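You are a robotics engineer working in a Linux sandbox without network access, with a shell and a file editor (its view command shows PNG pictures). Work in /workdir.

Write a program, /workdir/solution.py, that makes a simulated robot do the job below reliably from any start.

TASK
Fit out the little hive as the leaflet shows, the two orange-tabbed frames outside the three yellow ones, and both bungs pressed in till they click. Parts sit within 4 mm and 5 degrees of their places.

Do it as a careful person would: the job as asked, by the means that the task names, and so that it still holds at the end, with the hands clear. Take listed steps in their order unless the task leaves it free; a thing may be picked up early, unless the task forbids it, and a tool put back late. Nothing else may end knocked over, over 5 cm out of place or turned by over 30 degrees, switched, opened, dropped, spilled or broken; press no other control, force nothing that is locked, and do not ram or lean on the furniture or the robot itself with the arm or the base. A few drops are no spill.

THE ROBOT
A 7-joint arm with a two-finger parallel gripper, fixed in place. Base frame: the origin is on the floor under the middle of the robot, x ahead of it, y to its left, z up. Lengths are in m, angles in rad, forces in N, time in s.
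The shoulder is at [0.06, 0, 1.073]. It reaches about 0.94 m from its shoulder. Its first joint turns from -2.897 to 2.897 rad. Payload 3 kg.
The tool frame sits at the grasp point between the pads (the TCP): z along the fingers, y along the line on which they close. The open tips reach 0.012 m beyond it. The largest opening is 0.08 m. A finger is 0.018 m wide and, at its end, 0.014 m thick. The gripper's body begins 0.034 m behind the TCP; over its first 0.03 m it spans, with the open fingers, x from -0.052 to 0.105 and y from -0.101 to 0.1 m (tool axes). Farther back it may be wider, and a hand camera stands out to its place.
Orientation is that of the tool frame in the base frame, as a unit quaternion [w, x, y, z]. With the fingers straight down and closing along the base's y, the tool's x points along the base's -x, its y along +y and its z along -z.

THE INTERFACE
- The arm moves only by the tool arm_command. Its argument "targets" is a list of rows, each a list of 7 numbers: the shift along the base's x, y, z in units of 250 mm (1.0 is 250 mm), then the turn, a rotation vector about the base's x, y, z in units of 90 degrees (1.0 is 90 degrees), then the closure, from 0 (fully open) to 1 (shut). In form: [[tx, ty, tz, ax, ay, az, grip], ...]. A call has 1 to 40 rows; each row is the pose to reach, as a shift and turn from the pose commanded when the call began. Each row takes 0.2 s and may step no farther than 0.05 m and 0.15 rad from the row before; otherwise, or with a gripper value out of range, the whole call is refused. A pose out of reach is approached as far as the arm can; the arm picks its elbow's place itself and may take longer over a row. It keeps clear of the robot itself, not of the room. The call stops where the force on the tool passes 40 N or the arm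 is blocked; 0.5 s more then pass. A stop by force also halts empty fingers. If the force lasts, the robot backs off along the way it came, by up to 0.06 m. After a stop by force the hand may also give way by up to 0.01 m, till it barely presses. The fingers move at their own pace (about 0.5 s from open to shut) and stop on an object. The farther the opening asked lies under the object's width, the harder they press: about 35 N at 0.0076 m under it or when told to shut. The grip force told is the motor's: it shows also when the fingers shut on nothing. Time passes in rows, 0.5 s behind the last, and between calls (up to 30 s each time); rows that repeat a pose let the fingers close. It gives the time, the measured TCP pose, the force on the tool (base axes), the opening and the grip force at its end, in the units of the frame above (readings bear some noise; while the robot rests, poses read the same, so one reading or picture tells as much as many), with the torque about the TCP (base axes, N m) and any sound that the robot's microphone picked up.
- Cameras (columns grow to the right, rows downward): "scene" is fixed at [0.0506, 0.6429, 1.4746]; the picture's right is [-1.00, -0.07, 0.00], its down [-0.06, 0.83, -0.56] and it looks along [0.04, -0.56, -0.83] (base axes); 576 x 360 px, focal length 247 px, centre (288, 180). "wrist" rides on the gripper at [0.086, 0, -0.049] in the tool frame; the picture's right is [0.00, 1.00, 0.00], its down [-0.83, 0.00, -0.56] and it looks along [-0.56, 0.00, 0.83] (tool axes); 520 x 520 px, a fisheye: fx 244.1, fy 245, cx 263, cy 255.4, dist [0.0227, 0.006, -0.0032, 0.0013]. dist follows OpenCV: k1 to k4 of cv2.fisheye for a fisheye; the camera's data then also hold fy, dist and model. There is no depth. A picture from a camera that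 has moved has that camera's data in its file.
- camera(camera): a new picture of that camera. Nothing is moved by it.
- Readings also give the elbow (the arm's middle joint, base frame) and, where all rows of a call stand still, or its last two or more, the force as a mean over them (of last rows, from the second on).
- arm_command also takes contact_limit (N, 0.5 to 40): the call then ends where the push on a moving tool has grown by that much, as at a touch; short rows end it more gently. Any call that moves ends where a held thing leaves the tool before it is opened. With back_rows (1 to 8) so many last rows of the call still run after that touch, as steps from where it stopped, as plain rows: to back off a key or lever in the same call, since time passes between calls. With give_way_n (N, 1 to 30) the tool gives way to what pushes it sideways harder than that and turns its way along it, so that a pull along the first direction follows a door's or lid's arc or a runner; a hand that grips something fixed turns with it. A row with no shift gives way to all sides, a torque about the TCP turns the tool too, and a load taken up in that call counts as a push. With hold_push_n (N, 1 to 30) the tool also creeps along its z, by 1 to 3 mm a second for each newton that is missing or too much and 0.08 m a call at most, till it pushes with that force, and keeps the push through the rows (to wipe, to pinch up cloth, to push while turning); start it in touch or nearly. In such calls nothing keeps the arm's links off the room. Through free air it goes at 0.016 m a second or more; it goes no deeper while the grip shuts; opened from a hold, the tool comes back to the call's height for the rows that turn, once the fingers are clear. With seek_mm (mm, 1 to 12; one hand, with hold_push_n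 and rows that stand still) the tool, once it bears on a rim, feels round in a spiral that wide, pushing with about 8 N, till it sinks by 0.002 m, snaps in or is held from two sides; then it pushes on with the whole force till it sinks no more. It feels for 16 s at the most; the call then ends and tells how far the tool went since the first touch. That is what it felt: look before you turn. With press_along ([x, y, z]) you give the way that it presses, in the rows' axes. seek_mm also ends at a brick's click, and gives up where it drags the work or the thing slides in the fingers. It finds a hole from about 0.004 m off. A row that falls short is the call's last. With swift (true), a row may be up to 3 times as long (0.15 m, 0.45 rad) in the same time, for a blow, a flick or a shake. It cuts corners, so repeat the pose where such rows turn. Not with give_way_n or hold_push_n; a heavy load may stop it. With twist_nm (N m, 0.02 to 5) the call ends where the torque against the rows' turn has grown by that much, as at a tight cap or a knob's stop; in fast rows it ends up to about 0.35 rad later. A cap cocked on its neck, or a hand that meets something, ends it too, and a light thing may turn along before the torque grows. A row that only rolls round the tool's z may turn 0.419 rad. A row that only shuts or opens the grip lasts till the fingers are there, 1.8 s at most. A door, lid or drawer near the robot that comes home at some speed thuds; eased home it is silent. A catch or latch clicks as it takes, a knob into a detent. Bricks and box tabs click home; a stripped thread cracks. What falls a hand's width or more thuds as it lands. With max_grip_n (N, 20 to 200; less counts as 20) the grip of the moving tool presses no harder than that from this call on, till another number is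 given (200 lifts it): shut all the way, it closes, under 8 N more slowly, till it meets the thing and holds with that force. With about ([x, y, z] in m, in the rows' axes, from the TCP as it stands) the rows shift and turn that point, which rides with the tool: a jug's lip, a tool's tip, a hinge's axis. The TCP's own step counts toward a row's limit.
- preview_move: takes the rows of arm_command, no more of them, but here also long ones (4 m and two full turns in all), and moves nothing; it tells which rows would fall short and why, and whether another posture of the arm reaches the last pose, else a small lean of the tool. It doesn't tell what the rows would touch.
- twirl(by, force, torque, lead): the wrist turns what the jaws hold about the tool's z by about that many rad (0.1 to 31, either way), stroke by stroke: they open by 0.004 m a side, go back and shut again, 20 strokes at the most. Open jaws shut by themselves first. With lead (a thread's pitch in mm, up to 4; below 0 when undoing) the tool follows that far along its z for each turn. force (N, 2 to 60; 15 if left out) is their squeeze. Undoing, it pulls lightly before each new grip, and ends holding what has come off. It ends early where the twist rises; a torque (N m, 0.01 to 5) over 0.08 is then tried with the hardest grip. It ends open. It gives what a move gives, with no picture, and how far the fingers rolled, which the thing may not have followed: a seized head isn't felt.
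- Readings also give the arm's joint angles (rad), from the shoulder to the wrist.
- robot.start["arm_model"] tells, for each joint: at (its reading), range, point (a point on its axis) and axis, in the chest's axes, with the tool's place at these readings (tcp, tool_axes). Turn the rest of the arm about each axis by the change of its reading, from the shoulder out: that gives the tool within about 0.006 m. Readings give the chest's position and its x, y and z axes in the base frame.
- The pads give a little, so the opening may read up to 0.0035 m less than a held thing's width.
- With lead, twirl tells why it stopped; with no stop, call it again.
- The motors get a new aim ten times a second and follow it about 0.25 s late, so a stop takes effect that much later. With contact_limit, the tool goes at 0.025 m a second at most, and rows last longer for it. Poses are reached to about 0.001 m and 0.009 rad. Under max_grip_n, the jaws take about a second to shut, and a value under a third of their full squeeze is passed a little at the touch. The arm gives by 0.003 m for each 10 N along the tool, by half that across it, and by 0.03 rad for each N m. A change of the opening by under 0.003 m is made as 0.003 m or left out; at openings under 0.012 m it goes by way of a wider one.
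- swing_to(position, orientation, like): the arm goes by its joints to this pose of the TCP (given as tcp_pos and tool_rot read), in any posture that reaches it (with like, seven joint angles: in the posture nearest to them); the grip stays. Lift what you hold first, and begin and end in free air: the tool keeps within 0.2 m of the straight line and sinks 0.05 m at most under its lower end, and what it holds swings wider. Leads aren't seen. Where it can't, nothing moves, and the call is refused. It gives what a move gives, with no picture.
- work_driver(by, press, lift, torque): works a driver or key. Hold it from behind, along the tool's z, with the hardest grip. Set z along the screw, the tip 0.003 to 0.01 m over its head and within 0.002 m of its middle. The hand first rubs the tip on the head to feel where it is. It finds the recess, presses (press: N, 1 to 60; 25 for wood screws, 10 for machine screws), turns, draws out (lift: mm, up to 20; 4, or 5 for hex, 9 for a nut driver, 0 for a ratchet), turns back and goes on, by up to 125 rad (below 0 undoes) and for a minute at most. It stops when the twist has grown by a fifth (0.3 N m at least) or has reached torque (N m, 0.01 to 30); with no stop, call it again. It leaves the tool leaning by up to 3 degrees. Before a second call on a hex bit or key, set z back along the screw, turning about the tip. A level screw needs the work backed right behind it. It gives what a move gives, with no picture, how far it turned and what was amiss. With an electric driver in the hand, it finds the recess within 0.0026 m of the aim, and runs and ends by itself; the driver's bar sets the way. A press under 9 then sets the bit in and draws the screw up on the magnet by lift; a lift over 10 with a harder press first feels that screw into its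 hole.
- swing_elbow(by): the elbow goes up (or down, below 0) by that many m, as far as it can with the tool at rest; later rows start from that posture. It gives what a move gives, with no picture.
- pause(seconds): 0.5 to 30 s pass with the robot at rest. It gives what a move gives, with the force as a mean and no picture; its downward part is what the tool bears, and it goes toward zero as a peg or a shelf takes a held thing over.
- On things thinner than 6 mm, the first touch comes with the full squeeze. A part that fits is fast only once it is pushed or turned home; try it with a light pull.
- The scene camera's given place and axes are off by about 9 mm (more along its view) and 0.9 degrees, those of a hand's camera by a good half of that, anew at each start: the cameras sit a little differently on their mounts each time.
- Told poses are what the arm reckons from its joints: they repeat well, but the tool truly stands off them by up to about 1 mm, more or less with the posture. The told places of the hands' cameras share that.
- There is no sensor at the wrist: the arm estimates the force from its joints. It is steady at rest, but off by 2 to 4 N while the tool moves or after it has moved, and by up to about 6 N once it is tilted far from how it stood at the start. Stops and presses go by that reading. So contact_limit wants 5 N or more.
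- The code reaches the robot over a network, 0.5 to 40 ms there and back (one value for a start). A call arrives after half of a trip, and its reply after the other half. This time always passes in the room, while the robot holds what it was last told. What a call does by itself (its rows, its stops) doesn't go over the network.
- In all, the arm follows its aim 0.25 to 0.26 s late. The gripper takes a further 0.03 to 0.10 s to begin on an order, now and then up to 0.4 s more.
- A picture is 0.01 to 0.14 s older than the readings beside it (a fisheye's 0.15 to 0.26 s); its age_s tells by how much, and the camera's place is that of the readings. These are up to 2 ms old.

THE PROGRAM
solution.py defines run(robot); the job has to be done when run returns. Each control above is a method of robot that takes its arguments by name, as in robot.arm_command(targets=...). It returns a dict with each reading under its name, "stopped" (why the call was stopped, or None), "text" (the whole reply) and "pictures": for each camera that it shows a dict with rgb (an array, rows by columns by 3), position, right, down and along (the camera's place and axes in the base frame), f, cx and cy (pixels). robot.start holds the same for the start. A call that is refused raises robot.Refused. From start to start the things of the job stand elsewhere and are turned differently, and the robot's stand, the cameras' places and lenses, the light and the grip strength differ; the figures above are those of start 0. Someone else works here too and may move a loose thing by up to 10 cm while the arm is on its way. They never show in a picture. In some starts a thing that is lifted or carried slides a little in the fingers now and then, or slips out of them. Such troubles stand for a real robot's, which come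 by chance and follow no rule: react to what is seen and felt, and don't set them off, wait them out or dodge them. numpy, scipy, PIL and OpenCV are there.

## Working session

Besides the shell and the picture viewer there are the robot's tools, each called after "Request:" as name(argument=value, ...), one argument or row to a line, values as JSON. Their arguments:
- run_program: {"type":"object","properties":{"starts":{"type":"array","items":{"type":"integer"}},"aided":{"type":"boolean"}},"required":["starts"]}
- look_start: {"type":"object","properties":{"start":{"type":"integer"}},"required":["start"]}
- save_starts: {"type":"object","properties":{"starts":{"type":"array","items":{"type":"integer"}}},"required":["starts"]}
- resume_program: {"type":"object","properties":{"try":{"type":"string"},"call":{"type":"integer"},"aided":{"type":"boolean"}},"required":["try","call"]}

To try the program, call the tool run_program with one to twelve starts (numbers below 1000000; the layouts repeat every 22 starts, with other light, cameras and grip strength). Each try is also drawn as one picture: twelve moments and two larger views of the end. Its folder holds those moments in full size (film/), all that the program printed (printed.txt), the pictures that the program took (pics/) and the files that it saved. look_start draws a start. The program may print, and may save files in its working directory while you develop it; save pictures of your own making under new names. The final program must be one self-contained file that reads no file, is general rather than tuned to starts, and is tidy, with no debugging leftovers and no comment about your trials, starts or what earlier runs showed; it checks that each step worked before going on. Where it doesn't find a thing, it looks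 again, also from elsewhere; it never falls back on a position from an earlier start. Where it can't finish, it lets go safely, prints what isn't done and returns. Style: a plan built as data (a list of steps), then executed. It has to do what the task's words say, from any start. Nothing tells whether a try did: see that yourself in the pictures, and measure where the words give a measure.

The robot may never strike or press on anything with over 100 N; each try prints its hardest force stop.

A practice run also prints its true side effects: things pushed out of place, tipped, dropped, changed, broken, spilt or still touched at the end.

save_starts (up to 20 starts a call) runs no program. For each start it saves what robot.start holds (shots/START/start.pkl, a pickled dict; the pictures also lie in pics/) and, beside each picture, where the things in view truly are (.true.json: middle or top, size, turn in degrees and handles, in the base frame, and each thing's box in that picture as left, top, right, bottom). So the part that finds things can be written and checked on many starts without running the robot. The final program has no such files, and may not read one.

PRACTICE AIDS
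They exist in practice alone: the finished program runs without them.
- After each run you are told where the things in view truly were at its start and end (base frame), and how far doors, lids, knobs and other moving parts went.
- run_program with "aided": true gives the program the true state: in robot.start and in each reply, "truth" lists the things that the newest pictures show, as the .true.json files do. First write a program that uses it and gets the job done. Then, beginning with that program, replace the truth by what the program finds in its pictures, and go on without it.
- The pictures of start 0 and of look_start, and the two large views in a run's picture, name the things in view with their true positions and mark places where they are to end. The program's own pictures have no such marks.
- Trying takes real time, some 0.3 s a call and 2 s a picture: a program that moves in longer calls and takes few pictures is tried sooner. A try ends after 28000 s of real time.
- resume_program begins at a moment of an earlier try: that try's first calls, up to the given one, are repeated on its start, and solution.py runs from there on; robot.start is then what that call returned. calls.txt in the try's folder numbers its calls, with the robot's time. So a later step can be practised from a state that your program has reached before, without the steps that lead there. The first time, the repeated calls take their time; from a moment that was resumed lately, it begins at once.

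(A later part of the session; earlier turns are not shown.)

```bash
cd /workdir; wc -l src/*.py; ls dev runs | head -150; cat src/a_geometry.py src/b_models.py
```

```text
  181 src/a_geometry.py
  167 src/b_models.py
  252 src/c_vision.py
  235 src/d_search.py
  170 src/e_arm.py
  321 src/f_bench.py
  224 src/g_planner.py
  218 src/h_job.py
   55 src/i_plan.py
 1823 total
dev:
ba.py
base.py
build.py
cal006.npy
ed.py
geo.py
kin.py
lay.py
lib.py
looks.py
m.png
m2.png
meas.py
mont.py
mount14.pkl
mounts.pkl
mounts12.pkl
plan_lay.py
resume.py
sh.sh
survey_old.py
t_cal.py
t_col.py
t_find.py
t_hand.py
t_hunt.py
t_mod.py
t_plan.py
t_route.py
t_state.py
t_stock.py
t_tint.py
tints.pkl
x_data.py
x_drop.py

runs:
002_start1
004_start4
005_start4
006_start4
007_start4
008_start4
009_start0
009_start1
009_start10
009_start11
009_start2
009_start3
009_start5
009_start6
009_start7
009_start8
009_start9
010_start4
011_start0
012_start1
012_start11
012_start12
012_start16
012_start20
012_start21
012_start7
012_start8
013_start4
014_start4
015_start0
015_start2
015_start3
015_start4
016_start1
016_start10
016_start11
016_start12
016_start13
016_start2
016_start3
016_start4
016_start5
016_start6
016_start8
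016_start9
017_start5
018_start0
018_start1
018_start14
018_start15
018_start16
018_start17
018_start18
018_start19
018_start20
018_start21
018_start7
018_start9
019_start1
019_start13
019_start16
019_start17
019_start2
019_start3
019_start4
019_start5
019_start6
019_start9
"""Fit out the little hive as its leaflet shows.

The hand camera is calibrated on the spot, and every thing is found by fitting
a model of its edges to the pictures.  Grips are chosen by checking reach and
clearance against those models.  The job itself is the list PLAN near the end.
"""
import copy
import itertools
from dataclasses import dataclass, field

import cv2
import numpy as np
from scipy.optimize import least_squares
from scipy.spatial import ConvexHull, cKDTree
from scipy.spatial.transform import Rotation

MM = 0.001
DEG = np.pi / 180
def log(*a): print(*[np.round(np.array(x, float), 2).tolist() if isinstance(x, (float, np.floating, np.ndarray)) else x for x in a], file=open("log.txt", "a"), flush=True) #DEV
def off(a, b): return np.r_[(inv(a) @ b)[:3, 3] / MM, rotvec(inv(a) @ b) / DEG].round(1) #DEV


# ---------------------------------------------------------------- poses

def shift(x=0.0, y=0.0, z=0.0):
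    pose = np.eye(4)
    pose[:3, 3] = x, y, z
    return pose


def at(x, y, z):
    """A shift given in mm."""
    return shift(x * MM, y * MM, z * MM)


def turn(x=0.0, y=0.0, z=0.0):
    """The pose that turns by this rotation vector."""
    pose = np.eye(4)
    pose[:3, :3] = cv2.Rodrigues(np.array([x, y, z], float))[0]
    return pose


def inv(pose):
    out = np.eye(4)
    out[:3, :3] = pose[:3, :3].T
    out[:3, 3] = -pose[:3, 3] @ pose[:3, :3]
    return out


def apply(pose, points):
    return points @ pose[:3, :3].T + pose[:3, 3]


def rotvec(pose):
    return Rotation.from_matrix(pose[:3, :3]).as_rotvec()


def heading(pose, axis=0):
    return np.arctan2(pose[1, axis], pose[0, axis])


def wrap(angle):
    return (angle + np.pi) % (2 * np.pi) - np.pi


def unit(vectors):
    return vectors / (np.linalg.norm(vectors, axis=-1, keepdims=True) + 1e-12)


def apart(a, b):
    """Distance and angle between two poses."""
    return np.linalg.norm(a[:3, 3] - b[:3, 3]), np.linalg.norm(rotvec(inv(a) @ b))


# ---------------------------------------------------------------- shapes

def box(colour, x, y, z):
    """A convex piece.  Sizes are in mm; a single number is a half width."""
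    spans = [(-s, s) if np.isscalar(s) else s for s in (x, y, z)]
    return colour, np.array(list(itertools.product(*spans)), float)


def prism(colour, axis, span, outline):
    """An outline in the other two axes, drawn out along one axis."""
    return colour, np.array([np.insert(np.array(p, float), axis, s) for s in span for p in outline])


def rod(colour, *rings, x=0.0):
    """A round piece, given by its rings (radius, z)."""
    return colour, np.array([(x + r * np.cos(a), r * np.sin(a), z) for r, z in rings for a in np.arange(24) * 15 * DEG])


def mirrored(axis, *pieces):
    sign = np.where(np.arange(3) == axis, -1, 1)
    return [*pieces, *[(colour, corners * sign) for colour, corners in pieces]]


class Shape:
    """A rigid thing made of convex pieces, with points along its edges and on its faces."""

    def __init__(self, pieces, pitch=3.0):
        self.colours = np.array([colour for colour, _ in pieces])
        self.pieces = [corners * MM for _, corners in pieces]
        self.corners = np.vstack(self.pieces)
        self.low, self.high = self.corners.min(0), self.corners.max(0)
        self.middle = (self.low + self.high) / 2
        self.radius = np.linalg.norm(self.corners - self.middle, axis=1).max()
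        hulls = [ConvexHull(corners) for corners in self.pieces]
        planes = [np.unique(hull.equations.round(7), axis=0) for hull in hulls]
        self.planes = np.vstack(planes)
        self.first = np.cumsum([0] + [len(p) for p in planes[:-1]])
        self._sample_edges(hulls, pitch * MM)
        self._sample_faces(hulls, pitch * MM)

    def _sample_edges(self, hulls, pitch):
        rows = []
        for owner, hull in enumerate(hulls):
            for i, j in ((i, j) for i, near in enumerate(hull.neighbors) for j in near if j > i):
                one, two = hull.equations[i, :3], hull.equations[j, :3]
                if one @ two < 0.9999:
                    a, b = hull.points[np.intersect1d(hull.simplices[i], hull.simplices[j])]
                    count = max(1, round(np.linalg.norm(b - a) / pitch))
                    rows += [np.r_[a + (b - a) * (k + 0.5) / count, unit(b - a), one, two, owner]
                             for k in range(count)]
        rows = np.array(rows)
        points, one, two = rows[:, :3], rows[:, 6:9], rows[:, 9:12]
        own = self.colours[rows[:, 12].astype(int)]
        beyond = [self.colour_at(points + 0.15 * MM * way) for way in (one - two, two - one, one + two)]
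        seam = ((beyond[0] == own) & (beyond[1] == "") | (beyond[1] == own) & (beyond[0] == "")) & (beyond[2] == "")
        buried = (beyond[0] != "") & (beyond[1] != "") & (beyond[2] != "")
        keep = ~seam & ~buried
        self.edge, self.tangent, self.one, self.two = points[keep], rows[keep, 3:6], one[keep], two[keep]
        self.smooth = (self.one * self.two).sum(1) > 0.95
        self.outline = np.vstack([self.corners, self.edge])

    def _sample_faces(self, hulls, pitch):
        random = np.random.default_rng(0)
        points, normals, colours = [], [], []
        for colour, hull in zip(self.colours, hulls):
            for (a, b, c), plane in zip(hull.points[hull.simplices], hull.equations):
                area = np.linalg.norm(np.cross(b - a, c - a)) / 2
                weights = random.dirichlet((1.5, 1.5, 1.5), int(area / (1.6 * pitch) ** 2 + random.random()))
                points += list(weights @ (a, b, c))
                normals += [plane[:3]] * len(weights)
                colours += [colour] * len(weights)
        points, normals = np.array(points), np.array(normals)
        keep = self.distance(points + 0.15 * MM * normals) > 0
        self.face, self.normal, self.face_colour = points[keep], normals[keep], np.array(colours)[keep]

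    def _gaps(self, points):
        return np.maximum.reduceat(points @ self.planes[:, :3].T + self.planes[:, 3], self.first, axis=1)

    def distance(self, points):
        """How far the points lie outside, at the least; below zero inside."""
        return self._gaps(points).min(1)

    def colour_at(self, points):
        gaps = self._gaps(points)
        return np.where(gaps.min(1) < 0, self.colours[gaps.argmin(1)], "")

    def first_hit(self, eye, points, grow=-0.05 * MM):
        """The share of the way from the eye to each point that is free of the shape, and the piece that ends it."""
        rays = points - eye
        nearest = np.clip(rays @ (self.middle - eye) / (rays * rays).sum(1), 0, 1)
        close = np.linalg.norm(eye + nearest[:, None] * rays - self.middle, axis=1) < self.radius + grow + MM
        share, piece = np.ones(len(points)), np.zeros(len(points), int)
        if close.any():
            outside = (self.planes[:, :3] @ eye + self.planes[:, 3] - grow).astype(np.float32)
            rate = (rays[close] @ self.planes[:, :3].T + 1e-12).astype(np.float32)
            crossing = -outside / rate
            enters = np.maximum(np.maximum.reduceat(np.where(rate < 0, crossing, 0), self.first, axis=1), 0)
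            leaves = np.minimum.reduceat(np.where(rate > 0, crossing, 1), self.first, axis=1)
            enters[enters >= np.minimum(leaves, 1)] = 1
            share[close], piece[close] = enters.min(1), enters.argmin(1)
        return share, piece

    def hides(self, eye, points, grow=-0.05 * MM):
        """Which of the points can't be seen from the eye."""
        return self.first_hit(eye, points, grow)[0] < 1


# ---------------------------------------------------------------- the hand and the kit

PALM = Shape([
    ("hand", np.array([(a * x, b * y, z) for x, y, z in ((18, 96, -34), (22, 101, -42), (32, 101, -106))
                       for a in (-1, 1) for b in (-1, 1)], float)),
    box("hand", (-53, -20), 18, (-82, -45.5)),
    prism("hand", 1, (-14, 14), [(86, -47), (106, -59), (94, -79), (28, -106), (25, -90)]),
    prism("hand", 2, (-150, -106), [(-48, 48), (20, 102), (48, 48), (48, -48), (-50, -85), (-85, -50)]),
    box("hand", 62, 62, (-270, -150))], pitch=6)
FINGER = Shape([
    box("hand", 9, (0, 14), (-6, 12)),
    prism("hand", 0, (-10.5, 10.5), [(3, -6), (14, -6), (26, -22), (26, -34), (3, -34)])], pitch=3)

SPACERS = ((-110, -104), (-82, -75), (-53, -46), (-24, -17), (5, 12), (34, 41), (55, 60), (106, 110))
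FRONT_PIECES = [box("wood", 45, (-102, -70), (2, 14)), box("white", (-93, -67), (-70.5, -70), (52, 80))]
HIVE_FRONT = Shape(FRONT_PIECES)
HIVE_BLOCK = Shape([box("blue", 123, 69, (0, 130))], pitch=20)
HIVE = Shape([
    box("wood", 124, 70, (0, 14)), *FRONT_PIECES,
    *mirrored(0, box("blue", (118, 124), 70, (14, 131)), box("wood", (110, 118), 64, (14, 122)),
              box("metal", (26.5, 33), (-75.5, -70), (14, 50)),
              box("metal", (20, 33), (-78.5, -75.5), (14, 46))),
    *mirrored(1, box("blue", 118, (64, 70), (14, 131)), box("wood", 110, (59, 64), (14, 122)),
              box("wood", 110, (50, 59), (14, 96)),
              *[prism("wood", 1, (50, 59), [(a, 96), (a, 101), ((a + b) / 2, 105.5), (b, 101), (b, 96)])
                for a, b in SPACERS])], pitch=4)


def frame_shape(tab, wax, thickness):
    return Shape([box("wood", 10, 58, (70, 80)), box(tab, 5, 15, (80, 94)),
                  *mirrored(1, box("wood", 6, (39, 45), (0, 70))), box("wood", 4, 39, (0, 6)),
                  box(wax, thickness / 2, 39, (6, 70))])


GRID = Shape([box("grey", 6, 58, (76, 86)), box("grey", 5, 15, (86, 100)), box("grid", 1.5, 46.5, (0, 76))])
FEEDER = Shape([
    box("green", 19, 44, (0, 3)),
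    *mirrored(0, box("green", (19, 22), 47, (0, 38))),
    *mirrored(1, box("green", 19, (44, 47), (0, 38)), box("green", 22, (47, 58), (27, 38)),
              box("green", 12, (44, 50), (38, 52)))])
FLOAT = Shape([box("cork", 17, 42, (0, 12)), rod("cork", (6, 10), (6, 44), (4, 46))], pitch=2.5)
GATE = Shape([
    box("gold", 25.5, (-4, 0), (9, 50)),
    *[box("gold", (x - 2.5, x + 2.5), (-4, 0), (0, 9)) for x in (-23, -11.5, 0, 11.5, 23)],
    box("gold", 7.5, (-24, -4), (36, 50)), box("gold", 7.5, (-24, -14), (50, 66))], pitch=2)
CROWN = Shape([box("pine", 117, 63, (0, 8)), rod("cork", (12, 6), (12, 26), (8.5, 29)),
               *[rod("hole", (11, 7.9), (11, 8.1), x=x) for x in (-70, 70)]], pitch=4)
BUNG = Shape([rod("cork", (8.8, 0), (10.3, 2), (10.3, 7)),
              rod("red", (15, 7), (15, 19.5), (14.7, 20.7), (14.1, 21.8), (13, 23))], pitch=2)
ROOF = Shape([
    *mirrored(0, box("blue", (126, 131), 76.5, (0, 30))), *mirrored(1, box("blue", 126, (71.5, 76.5), (0, 30))),
    prism("blue", 0, (-131, 131), [(-76.5, 30), (76.5, 30), (0, 51)]),
    *mirrored(1, prism("slate", 0, (-135, 135), [(0, 51.3), (0, 54.3), (84, 32.5), (84, 29.5)]),
              prism("cork", 0, (-60, 60), [(0, 54.3), (0, 74), (7.7, 74), (7.7, 52.3)]))], pitch=3)
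RACK = Shape([
    *mirrored(1, box("dark", 64, (112, 120), (0, 86))),
    *mirrored(0, box("dark", (60, 64), 112, (63, 86)), box("dark", (51, 60), 112, (63, 80)),
              *[box("dark", (51, 60), (y - 4, y + 4), (80, 86)) for y in range(-76, 77, 38)])], pitch=4)
HOLDER = Shape([box("dark", 16, 35, (0, 6)), *mirrored(0, box("dark", (2.75, 12), 35, (6, 26)))], pitch=2.5)


def resting(shape, *turned):
    """The pose in which the shape, turned so, stands on the level z = 0 with its middle over the origin."""
    pose = turn(*(np.array(turned or (0, 0, 0)) * DEG))
    middle = apply(pose, shape.middle)
    return shift(-middle[0], -middle[1], -apply(pose, shape.corners)[:, 2].min()) @ pose


@dataclass(eq=False)
class Grip:
    """Where the tool is in a thing's frame, how wide the thing is there, and how little the grip is liked.

    A grip that isn't square to the thing's faces will do for dragging only.
    """
    pose: np.ndarray
    width: float
    cost: float
    square: bool = True


def pinch(centre, azimuth, width, cost=0.0, backs=(0, 3), leans=range(-180, 180, 15)):
    """The grips that close on this spot along a level line: from all round that line, camera to either side."""
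    line = at(*centre) @ turn(z=(azimuth - 90) * DEG)
    return [Grip(line @ turn(y=np.pi + lean * DEG) @ turn(z=side) @ shift(z=-back * MM), width * MM, cost + 0.06 * back)
            for lean in leans for side in (0, np.pi) for back in backs]


def roof_drags():
    """Grips on the roof's handle, rolled over its farther top edge.  They reach where square grips don't."""
    grips = []
    for x, side, roll, lean in itertools.product((0, -48, 48), (-1, 1), (0, 8, 15, 22, 30), range(-40, 41, 10)):
        bite = 14 - 0.28 * roll
        width = (16 + bite * np.sin(roll * DEG)) / np.cos(roll * DEG)
        tip = 9 * abs(np.sin(lean * DEG)) + 12 * np.cos(lean * DEG)
        edge = at(x, 8 * side, 74) @ turn(x=side * roll * DEG)
        grips += [Grip(edge @ grip.pose, grip.width, 0.5 + abs(x) / 150 + roll / 15, square=False)
                  for grip in pinch((0, -side * width / 2, tip - bite), 90, width, 0, (0,), (lean,))]
    return grips


@dataclass
class Kind:
    """A sort of thing.

    colours: what it is told by.  rests: how it usually stands.  fallen: how else it may lie.
    twins: the turns that leave it looking the same.  vague: a smaller slide in the fingers can't be told.
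    """
    shape: Shape
    colours: tuple
    rests: list
    grips: list = field(default_factory=list)
    fallen: list = field(default_factory=list)
    twins: list = field(default_factory=lambda: [np.eye(4), turn(z=np.pi)])
    round: bool = False
    vague: float = 0.0

    def same(self, a, b, distance, angle):
        """Whether two poses are alike, twins aside."""
        if np.linalg.norm(apply(a, self.shape.middle) - apply(b, self.shape.middle)) > distance:
            return False
        if self.round:
            return a[:3, 2] @ b[:3, 2] > np.cos(angle)
        return apart(self.nearest(a, b), b)[1] < angle

    def nearest(self, pose, other):
        """The twin of the pose that is turned most like the other."""
        return max((pose @ twin for twin in self.twins), key=lambda twin: np.trace(twin[:3, :3].T @ other[:3, :3]))


def frame_kind(shape, colours):
    top = shape.high[2] / MM
    return Kind(shape, colours, [shift(z=(104 - top) * MM)], pinch((0, 0, top - 1.3), 90, 30),
                [resting(shape, 0, 90, 0)])


KINDS = {
    "hive": Kind(HIVE, ("blue",), [resting(HIVE)], twins=[np.eye(4)],
                 grips=[g for y in (-64.5, 64.5) for g in pinch((0, y, 120), 90, 11, 0, (0,), (-15, 0, 15))]),
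    "rack": Kind(RACK, ("dark",), [resting(RACK)]),
    "holder": Kind(HOLDER, ("dark",), [resting(HOLDER)]),
    "orange frame": frame_kind(frame_shape("orange", "comb", 14), ("orange", "wood")),
    "yellow frame": frame_kind(frame_shape("yellow", "sheet", 2), ("yellow", "wood")),
    "grid": frame_kind(GRID, ("grey",)),
    "feeder": Kind(FEEDER, ("green",), [resting(FEEDER)],
                   pinch((0, 45.5, 51), 0, 24) + pinch((0, -45.5, 51), 0, 24) + pinch((0, 0, 28), 0, 44),
                   [resting(FEEDER, 0, 90, 0), resting(FEEDER, 180, 0, 0)]),
    "float": Kind(FLOAT, ("cork",), [resting(FLOAT)],
                  [g for azimuth in (0, 45, 90, 135) for g in pinch((0, 0, 39), azimuth, 12, 0.2 * (azimuth != 90), (0, 4, 9))],
                  [resting(FLOAT, 0, 90, 0), resting(FLOAT, 0, 108, 0)]),
    "gate": Kind(GATE, ("gold",), [resting(GATE, a, 0, 0) for a in (90, 61)], fallen=[resting(GATE, -90, 0, 0)],
                 twins=[np.eye(4)],
                 grips=pinch((0, -19, 62), 0, 15, 0, (0, 3, 6), range(-60, 100, 5))
                 + pinch((0, -11, 61.5), 0, 15, 0.3, (0,), (-105, -90, -75))
                 + [g for z in (40, 30, 18) for g in pinch((0, -2, z), 0, 51, (40 - z) / 50, (0, 4))]
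                 + [Grip(at(0, 0, 25) @ turn(x=-np.pi / 2) @ g.pose, g.width, g.cost) for g in pinch((0, 0, 0), 90, 50, 0.6)]),
    "crown board": Kind(CROWN, ("pine",), [resting(CROWN)],
                        [g for azimuth in (0, 45, 90, 135)
                         for g in pinch((0, 0, 22), azimuth, 24, 0.3 * (azimuth != 0), leans=range(-45, 46, 15))]),
    "bung": Kind(BUNG, ("red",), [resting(BUNG)],
                 [g for azimuth in range(0, 180, 20) for g in pinch((0, 0, 21.5), azimuth, 30, 0, (0, 2))],
                 [resting(BUNG, 90, 0, 0), resting(BUNG, 180, 0, 0)],
                 [turn(z=a * DEG) for a in range(0, 360, 45)], round=True),
    "roof": Kind(ROOF, ("slate", "cork"), [resting(ROOF)],
                 pinch((0, 0, 68), 90, 16, 0, (0, 2), range(-40, 41, 10)) + roof_drags(), vague=2.8 * MM),
}
```

```bash
cd /workdir; cat src/c_vision.py src/d_search.py
```

```text
# ---------------------------------------------------------------- pictures

def hand_parts(tool, opening):
    return [(PALM, tool), (FINGER, tool @ shift(y=opening / 2)),
            (FINGER, tool @ turn(z=np.pi) @ shift(y=opening / 2))]


class View:
    """A picture of the hand camera, with the state of the hand when it was taken."""

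    def __init__(self, picture, tool, opening, mount):
        self.rgb = np.asarray(picture["rgb"], np.uint8)
        self.image = cv2.GaussianBlur(self.rgb.astype(np.float32), (0, 0), 0.6)
        self.focal = np.array([picture["f"], picture["fy"]])
        self.centre = np.array([picture["cx"], picture["cy"]])
        self.bend = np.r_[picture["dist"][::-1], 1.0]
        self.told = shift(*picture["position"])
        axes = np.array([picture["right"], picture["down"], picture["along"]]).T
        self.told[:3, :3] = Rotation.from_matrix(axes).as_matrix()
        self.tool, self.opening = tool, opening
        self.load = []
        self.likeness = {}
        self.set_mount(mount)

    def imagined(self, tool):
        """What this view would be with the tool, and all that it holds, at another pose."""
        view, change = copy.copy(self), tool @ inv(self.tool)
        view.tool, view.pose, view.eye = tool, change @ self.pose, apply(change, self.eye)
        view.load = [(shape, change @ pose) for shape, pose in self.load]
        return view

    def set_mount(self, mount):
        self.pose = self.told @ shift(*mount[3:]) @ turn(*mount[:3])
        self.eye = self.pose[:3, 3]

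    def pixels(self, points):
        local = (points - self.eye) @ self.pose[:3, :3]
        off = np.hypot(local[..., 0], local[..., 1]) + 1e-12
        angle = np.arctan2(off, local[..., 2])
        return local[..., :2] * (angle * np.polyval(self.bend, angle ** 2) / off)[..., None] * self.focal + self.centre

    def rays(self, pixels):
        flat = (pixels - self.centre) / self.focal
        angle = bent = np.linalg.norm(flat, axis=-1, keepdims=True)
        for _ in range(6):
            angle = bent / np.polyval(self.bend, angle ** 2)
        return np.concatenate([unit(flat) * np.sin(angle), np.cos(angle)], -1) @ self.pose[:3, :3].T

    def on_level(self, pixels, height):
        rays = self.rays(pixels)
        return self.eye + rays * ((height - self.eye[2]) / np.minimum(rays[..., 2:], -1e-6))

    def shows(self, points, others=()):
        """Which points are in the picture and hidden neither by the hand, nor its load, nor the other things."""
        pixels = self.pixels(points)
        size = np.array(self.rgb.shape[1::-1])
        seen = (np.abs(pixels - size / 2) < size / 2 - 6).all(1)
        seen &= np.linalg.norm((pixels - self.centre) / self.focal, axis=1) < 1.1
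        _, *fingers = hand_parts(self.tool, self.opening)
        screens = [(*near, 1.5 * MM) for near in fingers + self.load] + [(*other, 0.5 * MM) for other in others]
        for shape, pose, grow in screens:
            back = inv(pose)
            seen[seen] = ~shape.hides(apply(back, self.eye), apply(back, points[seen]), grow)
        local, eye = apply(inv(self.tool), points), apply(inv(self.tool), self.eye)
        behind = local[:, 2] - eye[2] < (local[:, 0] - eye[0]) * (-32 * MM - eye[2]) / (20 * MM - eye[0])
        return seen & ~behind

    def sample(self, pixels, image=None):
        pixels = pixels.astype(np.float32)
        return cv2.remap(self.image if image is None else image, pixels[..., 0], pixels[..., 1],
                         cv2.INTER_LINEAR, borderMode=cv2.BORDER_REPLICATE)


def visible_edges(shape, pose, view, others=()):
    """Indices of the shape's edge points that should show as edges in the view."""
    eye = apply(inv(pose), view.eye)
    sight = unit(eye - shape.edge)
    one, two = (sight * shape.one).sum(1), (sight * shape.two).sum(1)
    able = np.where(shape.smooth, one * two <= 0, np.maximum(one, two) > 0.02)
    index = np.flatnonzero(able & (np.abs((sight * shape.tangent).sum(1)) < 0.97))
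    index = index[view.shows(apply(pose, shape.edge[index]), others)]
    return index[~shape.hides(eye, shape.edge[index] + 0.5 * MM * sight[index])]


class Edges:
    """What a view shows across each visible edge point of a thing, up to `reach` pixels to either side."""
    STEP = 0.5

    def __init__(self, shape, pose, view, others, reach):
        self.index = visible_edges(shape, pose, view, others)
        self.view, self.reach = view, reach
        self.points = apply(pose, shape.edge[self.index])
        pixels = view.pixels(self.points)
        slope = np.stack([view.pixels(self.points + 0.1 * MM * e) - pixels for e in np.eye(3)], -1) / (0.1 * MM)
        along = unit(np.einsum("nij,nj->ni", slope, shape.tangent[self.index] @ pose[:3, :3].T))
        across = along[:, ::-1] * (1, -1)
        self.rate = np.einsum("ni,nij->nj", across, slope)
        self.offsets = np.arange(-reach, reach + 0.1, self.STEP)
        self.strength = self.peak = self.place = np.zeros((len(pixels), len(self.offsets)))
        if not len(pixels):
            return
        wider = np.arange(-reach - 1.5, reach + 1.6, self.STEP)
        line = pixels[:, None] + wider[:, None] * across[:, None]
        colour = sum(view.sample(line + k * along[:, None]) for k in (-1.2, 0, 1.2)) / 3
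        step = np.linalg.norm(colour[:, 4:] - colour[:, :-4], axis=2)
        before, here, after = step[:, :-2], step[:, 1:-1], step[:, 2:]
        faint = 7 + 0.09 * colour[:, 3:-3].mean(2)
        self.strength = here ** 2 / (here ** 2 + faint ** 2)
        self.peak = self.strength * ((here >= before) & (here > after))
        nudge = (after - before) / np.maximum(4 * here - 2 * before - 2 * after, 1e-3)
        self.place = self.offsets + self.STEP * np.clip(nudge, -0.5, 0.5)

    def jacobian(self, frame):
        """Pixels across the edge for each small turn and shift of the thing in this frame."""
        return np.c_[np.cross(self.points - frame[:3, 3], self.rate) @ frame[:3, :3], self.rate @ frame[:3, :3]]

    def match(self, expected, width):
        """For each point, the picture's edge nearest to the expected offset, and a weight for it."""
        weights = self.peak * np.exp(-0.5 * ((self.place - expected[:, None]) / width) ** 2)
        best = np.arange(len(weights)), weights.argmax(1)
        return self.place[best], weights[best]

    def votes(self, expected, width):
        """For each column of expected offsets, how well the picture's edges agree with it."""
        near = np.exp(-0.5 * ((self.offsets[:, None] - self.offsets) / width) ** 2)
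        merit = np.minimum(self.peak ** 2 @ near, np.max(self.peak ** 2, axis=1, keepdims=True))
        merit[:, [0, -1]] = merit.mean(1, keepdims=True)
        bins = np.clip((expected + self.reach) / self.STEP + 0.5, 0, len(self.offsets) - 1).astype(int)
        return np.take_along_axis(merit, bins, 1).sum(0)


def settle(edges, jacobians, start, widths):
    """Robust least squares on matched edges; the unknowns are scaled to a spread of one."""
    answer = np.zeros(len(start))
    for width in widths:
        normal, right = np.eye(len(start)) * 2.0, -2.0 * start
        for seen, jacobian in zip(edges, jacobians):
            offset, weight = seen.match(jacobian @ answer, width)
            normal += jacobian.T * weight @ jacobian
            right += jacobian.T * weight @ offset
        answer = np.linalg.solve(normal, right)
    return answer


def fit(shape, pose, views, frame, spread, others=(), rounds=3):
    """Move the pose till the shape's edges lie on the views' edges.

    `spread` tells how far off it may be, as turns about and shifts along the frame's axes.
    Returns the pose and the share of its visible edges that are there.
    """
    spread = np.asarray(spread, float)
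    scale = np.diag(spread)[:, spread > 0]
    total = np.zeros(scale.shape[1])
    random = np.random.default_rng(1)

    def moved(by):
        step = scale @ by
        return frame @ shift(*step[3:]) @ turn(*step[:3]) @ inv(frame) @ pose

    for search in (1.0, 0.3, 0, 0)[-rounds - 1:]:
        nearest = min(np.linalg.norm(view.eye - apply(pose, shape.middle)) for view in views)
        sway = np.linalg.norm(spread[3:]) + np.linalg.norm(spread[:3]) * shape.radius
        reach = int(np.clip(1.3 * search * sway * 245 / nearest, 4, 30))
        edges = [Edges(shape, moved(total), view, others, reach) for view in views]
        edges = [seen for seen in edges if len(seen.index)]
        if sum(len(seen.index) for seen in edges) < 12:
            return pose, 0.0
        jacobians = [seen.jacobian(frame) @ scale for seen in edges]
        if search:
            best = np.zeros(len(total))
            for size in search * np.array([1, 0.4, 0.15]):
                tries = best + size * np.r_[[0 * best], random.uniform(-1.6, 1.6, (700, len(best)))]
                width = max(0.9, 0.22 * reach * size / search)
                votes = sum(seen.votes(j @ tries.T, width) for seen, j in zip(edges, jacobians))
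                best = tries[np.argmax(votes * np.exp(-0.02 * ((total + tries) ** 2).sum(1)))]
            total = total + best
        else:
            step = settle(edges, jacobians, total, (1.5, 1.2, 1.0, 0.8, 0.8))
            total = total + step
    found = np.concatenate([seen.match(j @ step, 1.0)[1] for seen, j in zip(edges, jacobians)])
    return moved(total), found.mean()


def fit_standing(shape, pose, views, others=(), astray=8 * MM, askew=5 * DEG):
    """The fit of a thing that rests on something level."""
    return fit(shape, pose, views, shift(*apply(pose, shape.middle)), (0, 0, askew, astray, astray, 0), others)


def mount_from_features(views):
    """How the camera sits on the hand, from spots that show in more than one view."""
    sift, matcher = cv2.SIFT_create(1200, contrastThreshold=0.012), cv2.BFMatcher()
    spots = []
    for view in views:
        keys, codes = sift.detectAndCompute(cv2.cvtColor(view.rgb, cv2.COLOR_RGB2GRAY), None)
        rays = view.rays(np.array([key.pt for key in keys]) - 0.25)
        clear = view.shows(view.eye + 0.3 * rays)
        spots.append((rays[clear] @ view.pose[:3, :3], codes[clear]))
    pairs = []
    for i, j in itertools.combinations(range(len(views)), 2):
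        if 0.03 < np.linalg.norm(views[i].eye - views[j].eye) < 0.4:
            pairs += [(i, j, *spots[i][0][a.queryIdx], *spots[j][0][a.trainIdx])
                      for a, b in matcher.knnMatch(spots[i][1], spots[j][1], k=2) if a.distance < 0.7 * b.distance]
    pairs = np.array(pairs).reshape(-1, 8)
    told = np.array([view.told for view in views])

    def misfit(mount, some):
        poses = told @ shift(*mount[3:]) @ turn(*mount[:3])
        one, two = poses[some[:, 0].astype(int)], poses[some[:, 1].astype(int)]
        a = np.einsum("nij,nj->ni", one[:, :3, :3], some[:, 2:5])
        b = np.einsum("nij,nj->ni", two[:, :3, :3], some[:, 5:8])
        base = unit(one[:, :3, 3] - two[:, :3, 3])
        across = np.cross(base, a), np.cross(base, b)
        return 245 * (across[0] * b).sum(1) / np.sqrt((across[0] ** 2 + across[1] ** 2).sum(1))

    mount = np.zeros(6)
    for width in (5, 2, 1, 0.5):
        good = pairs[np.abs(misfit(mount, pairs)) < 4 * width]
        mount = least_squares(lambda m: np.r_[misfit(m, good), m / 0.02], mount,
                              loss="cauchy", f_scale=width, x_scale=0.01).x
    return mount


def mount_from_edges(views, mount, standing):
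    """Refine the mount together with the table's height and the poses of things that stand on it.

    `standing` is a list of (shape, pose).  Returns the mount and the new poses.
    """
    poses = [pose for _, pose in standing]
    mount_spread = np.array([0.005] * 3 + [2 * MM] * 3)
    spread = np.array([0, 0, 0.02, 2 * MM, 2 * MM, 2 * MM])
    for widths in ((2.5, 2, 1.5), (1.2, 1, 0.8, 0.8)):
        edges, jacobians = [], []
        for k, (shape, _) in enumerate(standing):
            others = [(standing[n][0], poses[n]) for n in range(len(poses)) if n != k]
            for view in views:
                seen = Edges(shape, poses[k], view, others, 5)
                own = seen.jacobian(shift(*poses[k][:3, 3])) * spread
                jacobian = np.zeros((len(own), 7 + 3 * len(poses)))
                jacobian[:, :6] = -seen.jacobian(view.pose) * mount_spread
                jacobian[:, [7 + 3 * k, 8 + 3 * k, 9 + 3 * k, 6]] = own[:, 2:]
                edges.append(seen)
                jacobians.append(jacobian)
        step = settle(edges, jacobians, np.zeros(7 + 3 * len(poses)), widths)
        mount = mount + step[:6] * mount_spread
        for view in views:
            view.set_mount(mount)
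        for k, pose in enumerate(poses):
            yaw, x, y, z = step[[7 + 3 * k, 8 + 3 * k, 9 + 3 * k, 6]] * spread[2:]
            poses[k] = shift(*(pose[:3, 3] + (x, y, z))) @ turn(z=yaw) @ shift(*-pose[:3, 3]) @ pose
    return mount, poses


# ---------------------------------------------------------------- finding things

# log(red/green), log(blue/green) and log(green), each against the table's; then how much they vary.
TINTS = {
    "table": (0.01, 0.0, -0.05, 0.038, 0.038, 0.4),
    "blue": (-0.35, 0.28, 0.3, 0.09, 0.08, 0.45),
    "green": (-0.4, -0.2, -0.6, 0.14, 0.14, 0.7),
    "red": (0.76, 0.06, -0.4, 0.17, 0.08, 0.45),
    "orange": (0.53, -0.29, -0.15, 0.12, 0.1, 0.45),
    "comb": (0.45, -0.47, -0.4, 0.11, 0.11, 0.65),
    "yellow": (0.01, -0.54, 0.55, 0.06, 0.13, 0.38),
    "sheet": (0.04, -0.43, 0.3, 0.065, 0.1, 0.7),
    "gold": (0.19, -0.46, 0.15, 0.1, 0.13, 0.5),
    "cork": (0.14, -0.22, 0.3, 0.065, 0.06, 0.45),
    "pine": (0.03, -0.125, 0.72, 0.06, 0.06, 0.22),
    "wood": (0.09, -0.16, 0.15, 0.07, 0.07, 0.6),
    "slate": (-0.085, 0.1, 0.43, 0.04, 0.05, 0.25),
    "grey": (-0.07, 0.07, 0.3, 0.055, 0.07, 0.5),
    "white": (-0.11, 0.12, 0.9, 0.05, 0.07, 0.25),
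    "dark": (-0.16, 0.055, -0.6, 0.06, 0.06, 0.5),
}


def strangeness(view, colour, table_rgb):
    """For each pixel, how far its tint is from that material's: the square of the distance, in spreads."""
    logs = np.log((view.image / table_rgb + 0.05) / 1.05)
    tint = np.dstack([logs[..., 0] - logs[..., 1], logs[..., 2] - logs[..., 1], logs[..., 1]])
    return (((tint - TINTS[colour][:3]) / TINTS[colour][3:]) ** 2).sum(2).astype(np.float32)


def likeness(view, colour, table_rgb):
    """For each pixel, how much it looks like that material: 0 to 1."""
    if colour not in view.likeness:
        own, table = (strangeness(view, c, table_rgb) for c in (colour, "table"))
        view.likeness[colour] = np.clip(0.5 + (table - own) / 4, 0, 1) / (1 + (own / 7) ** 3)
    return view.likeness[colour]


def colour_share(shape, pose, views, table_rgb, others=(), only=None):
    """How much of the thing's visible surface has the colour that it should have."""
    values = []
    for view in views:
        eye = apply(inv(pose), view.eye)
        sight = unit(eye - shape.face)
        index = np.flatnonzero(((sight * shape.normal).sum(1) > 0.3) & np.isin(shape.face_colour, only or list(TINTS)))
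        index = index[::1 + len(index) // 400]
        index = index[view.shows(apply(pose, shape.face[index]), others)]
        index = index[~shape.hides(eye, shape.face[index] + 0.5 * MM * sight[index])]
        for colour in set(shape.face_colour[index]):
            pixels = view.pixels(apply(pose, shape.face[index[shape.face_colour[index] == colour]]))
            values += list(view.sample(pixels[None], likeness(view, colour, table_rgb))[0])
    return np.sum(values) / (len(values) + 3)


def stencil(shape, rest, colours):
    """Points of the resting thing that show from above, and points beside it: (place, colour, weight)."""
    random = np.random.default_rng(2)
    above = apply(inv(rest), np.array([0, 0, 50.0]))
    top = np.flatnonzero((shape.normal @ rest[2, :3] > 0.6) & np.isin(shape.face_colour, colours))
    top = top[~shape.hides(above, shape.face[top] + 0.5 * MM * rest[2, :3])]
    marks = []
    for colour in set(shape.face_colour[top]):
        points = apply(rest, shape.face[top[shape.face_colour[top] == colour]])
        inside = points[random.permutation(len(points))[:60]]
        angles = random.uniform(0, 2 * np.pi, 1500)
        beside = points[random.integers(len(points), size=1500)] + 12 * MM * np.c_[np.cos(angles), np.sin(angles), 0 * angles]
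        beside = beside[cKDTree(points[:, :2]).query(beside[:, :2])[0] > 7 * MM][:60]
        marks += [(p, colour, 1 / len(inside)) for p in inside] + [(p, colour, -0.7 / len(beside)) for p in beside]
    count = len(set(shape.face_colour[top]))
    return [(p, colour, weight / count) for p, colour, weight in marks]


def likely_poses(kind, rests, views, table, table_rgb, area, others, count):
    """The resting poses within the area (low and high corner) that the colours speak for most."""
    cell, layer = 4 * MM, 7 * MM
    rim = int(kind.shape.radius / cell) + 6
    xs, ys = (np.arange(low - rim * cell, high + rim * cell, cell) for low, high in zip(*area))
    floor = np.stack(np.meshgrid(xs, ys, [0.0], indexing="ij"), -1).reshape(-1, 3)
    maps = {}

    def votes(colour, level):
        if (colour, level) not in maps:
            points = floor + (0, 0, table + level * layer)
            total, weight = np.zeros(len(points)), np.full(len(points), 0.3)
            for view in views:
                near = np.minimum((0.35 / np.linalg.norm(points - view.eye, axis=1)) ** 2, 2) * view.shows(points, others)
                pixels = view.pixels(points).reshape(len(xs), len(ys), 2)
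                total += near * view.sample(pixels, likeness(view, colour, table_rgb)).ravel()
                weight += near
            maps[colour, level] = (total / weight).reshape(len(xs), len(ys)).astype(np.float32)
        return maps[colour, level]

    peaks = []
    for rest in rests:
        marks = stencil(kind.shape, rest, kind.colours)
        round_ = kind.round and abs(rest[2, 2]) > 0.99
        for yaw in [0.0] if round_ else np.arange(0, 2 * np.pi, min(12 * DEG, 7 * MM / kind.shape.radius)):
            score = np.zeros((len(xs) - 2 * rim, len(ys) - 2 * rim), np.float32)
            places = apply(turn(z=yaw), np.array([mark[0] for mark in marks]))
            for (x, y, z), (_, colour, weight) in zip(places, marks):
                i, j = rim + round(x / cell), rim + round(y / cell)
                score += np.float32(weight) * votes(colour, round(z / layer))[i:i + len(score), j:j + score.shape[1]]
            best = (score >= cv2.dilate(score, np.ones((7, 7)))) & (score > 0.12)
            peaks += [(score[i, j], shift(xs[i + rim], ys[j + rim], table) @ turn(z=yaw) @ rest)
                      for i, j in np.argwhere(best)]
    poses = []
    for _, pose in sorted(peaks, key=lambda peak: -peak[0])[:400]:
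        if len(poses) < count and not any(kind.same(pose, other, 15 * MM, 20 * DEG) for other in poses):
            poses.append(pose)
    return poses


class Clues:
    """Where in a view the given colours show although the known things don't account for them."""

    def __init__(self, view, colours, known, table, table_rgb):
        self.view = view
        size = view.rgb.shape[1::-1]
        rays = view.rays(np.dstack(np.meshgrid(*[np.arange(0.5, n, 2) for n in size])))
        ends = (view.eye + rays * np.minimum((view.eye[2] - table) / np.maximum(-rays[..., 2:], 1e-3), 1)).reshape(-1, 3)
        expected = np.full(len(ends), "table", object)
        for shape, pose in known:
            share, piece = shape.first_hit(apply(inv(pose), view.eye), apply(inv(pose), ends))
            ends = view.eye + share[:, None] * (ends - view.eye)
            expected[share < 1] = shape.colours[piece[share < 1]]

        def picture(values):
            return cv2.resize(np.float32(values).reshape(rays.shape[:2]), size, interpolation=cv2.INTER_NEAREST)

        def density(colour):
            return (1 + strangeness(view, colour, table_rgb) / 8) ** -5.5 / np.prod(TINTS[colour][3:]) / 1000

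        self.depth = picture(np.linalg.norm(ends - view.eye, axis=1) * view.shows(ends))
        usual = 0.004 + np.max([density(colour) * cv2.dilate(picture(expected == colour), np.ones((3, 3)))
                                for colour in set(expected) & set(TINTS)], 0)
        own = np.array([0.005 + density(colour) for colour in colours], np.float32)
        self.evidence = (own - usual) / (own + usual)

    def at(self, points, colours):
        """For points with these colours (by number): the evidence from -1 to 1, and whether they show at all."""
        column, row = np.moveaxis(np.clip(self.view.pixels(points) + 0.5, 0, len(self.depth) - 1).astype(int), -1, 0)
        shown = np.linalg.norm(points - self.view.eye, axis=-1) < self.depth[row, column] + 4 * MM
        return self.evidence[colours, row, column] * shown, shown


class Hunt:
    """The search for a thing that may lie in any way, within a box (low and high corner)."""
    CELL = 4 * MM

    def __init__(self, kind, views, known, table, table_rgb, bounds):
        self.kind, self.shape, self.bounds = kind, kind.shape, bounds
        self.random = np.random.default_rng(3)
        self.colours = sorted(set(self.shape.face_colour) & set(TINTS))
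        self.clues = [Clues(view, self.colours, known, table, table_rgb) for view in views]
        self.cells = np.stack(np.meshgrid(*[np.arange(low, high, self.CELL) for low, high in bounds.T], indexing="ij"), -1)
        self.solid = self.cells[..., 2] < table - 2 * MM
        for shape, pose in known:
            corners = apply(pose, shape.corners)
            near = ((self.cells > corners.min(0)) & (self.cells < corners.max(0))).all(-1)
            self.solid[near] |= shape.distance(apply(inv(pose), self.cells[near])) < -1.5 * MM

    def marks(self, count):
        """Some of the thing's face points, a fair number of each colour: indices, colours and weights."""
        faces = [np.flatnonzero(self.shape.face_colour == colour) for colour in self.colours]
        shares = np.sqrt([len(face) for face in faces])
        picked = [self.random.permutation(face)[:int(count * share / shares.sum()) + 1] for face, share in zip(faces, shares)]
        sizes = [len(some) for some in picked]
        return np.concatenate(picked), np.repeat(range(len(faces)), sizes), np.repeat(shares / shares.sum() / sizes, sizes)

    def score(self, poses, marks):
        """How much the clues speak for each pose, less what of the thing would be inside others."""
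        index, colours, weights = marks
        turned = poses[:, :3, :3].transpose(0, 2, 1)
        points, normals = self.shape.face[index] @ turned + poses[:, None, :3, 3], self.shape.normal[index] @ turned
        total = 0
        for clues in self.clues:
            facing = np.maximum(np.einsum("nmi,nmi->nm", unit(clues.view.eye - points), normals), 0)
            total = total + facing * clues.at(points, colours)[0]
        cells = np.clip((points - self.bounds[0]) / self.CELL + 0.5, 0, np.array(self.solid.shape) - 1).astype(int)
        return (total * 4 / len(self.clues) - 1.5 * self.solid[tuple(np.moveaxis(cells, -1, 0))]) @ weights

    def guesses(self, count):
        """Poses that put some point of the thing where its colour shows in all views."""
        spots = self.cells[::2, ::2][~self.solid[::2, ::2]]
        seen = [clues.at(spots, np.arange(len(self.colours))[:, None]) for clues in self.clues]
        merit = np.maximum(sum(evidence for evidence, _ in seen) / (0.7 + sum(shown for _, shown in seen)), 0) ** 6 + 1e-12
        poses = np.tile(np.eye(4), (count, 1, 1))
        poses[:, :3, :3] = Rotation.random(count, random_state=self.random).as_matrix()
        index, colours, _ = self.marks(300)
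        anchors = self.random.integers(len(index), size=count)
        for colour, row in enumerate(merit):
            some = colours[anchors] == colour
            poses[some, :3, 3] = (self.random.choice(spots, some.sum(), p=row / row.sum())
                                  - np.einsum("nij,nj->ni", poses[some, :3, :3], self.shape.face[index[anchors[some]]]))
        return poses

    def varied(self, poses, count, size):
        """For each pose: itself, some that are turned over, and others at random around it."""
        steps = np.tile(np.eye(4), (len(poses), count, 1, 1))
        scale = size * self.random.uniform(0.2, 1, (len(poses), count, 1))
        turns = self.random.normal(0, 20 * DEG, (len(poses), count, 3)) * scale
        turns[:, 1:4] = np.eye(3) * self.random.choice([np.pi, np.pi / 2, -np.pi / 2], (len(poses), 3, 1))
        steps[..., :3, :3] = Rotation.from_rotvec(turns.reshape(-1, 3)).as_matrix().reshape(-1, count, 3, 3)
        steps[..., :3, 3] = (self.random.normal(0, 0.2 * self.shape.radius, turns.shape) * scale
                             + self.shape.middle - steps[..., :3, :3] @ self.shape.middle)
        steps[:, 0] = np.eye(4)
        return poses[:, None] @ steps

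    def best(self, count):
        """The likeliest poses, unlike each other, each with its score."""
        poses = self.guesses(12000)
        scores = self.score(poses, self.marks(50))
        for keep, size, marks in ((240, 1, 70), (120, 0.7, 90), (60, 0.4, 130), (30, 0.25, 200), (count, 0.12, 300)):
            poses, marks = self.unlike(poses[np.argsort(-scores)], keep), self.marks(marks)
            for _ in range(3):
                tries = self.varied(poses, 14 + 480 // keep, size)
                table = self.score(tries.reshape(-1, 4, 4), marks).reshape(len(poses), -1)
                poses, scores = tries[np.arange(len(poses)), table.argmax(1)], table.max(1)
        return sorted(zip(scores, poses), key=lambda pair: -pair[0])

    def unlike(self, poses, count):
        """The first so many poses, leaving out those that are much like an earlier one."""
        poses = poses[:4 * count]
        middles = poses[:, :3, :3] @ self.shape.middle + poses[:, :3, 3]
        alike = np.linalg.norm(middles[:, None] - middles, axis=2) < 0.2 * self.shape.radius
        for axis in [2] if self.kind.round else [2, 0]:
            cosines = poses[:, :3, axis] @ poses[:, :3, axis].T
            alike &= (cosines if axis == 2 or len(self.kind.twins) == 1 else np.abs(cosines)) > np.cos(14 * DEG)
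        kept = []
        for k in range(len(poses)):
            if len(kept) < count and not alike[k, kept].any():
                kept.append(k)
        return poses[kept]
```

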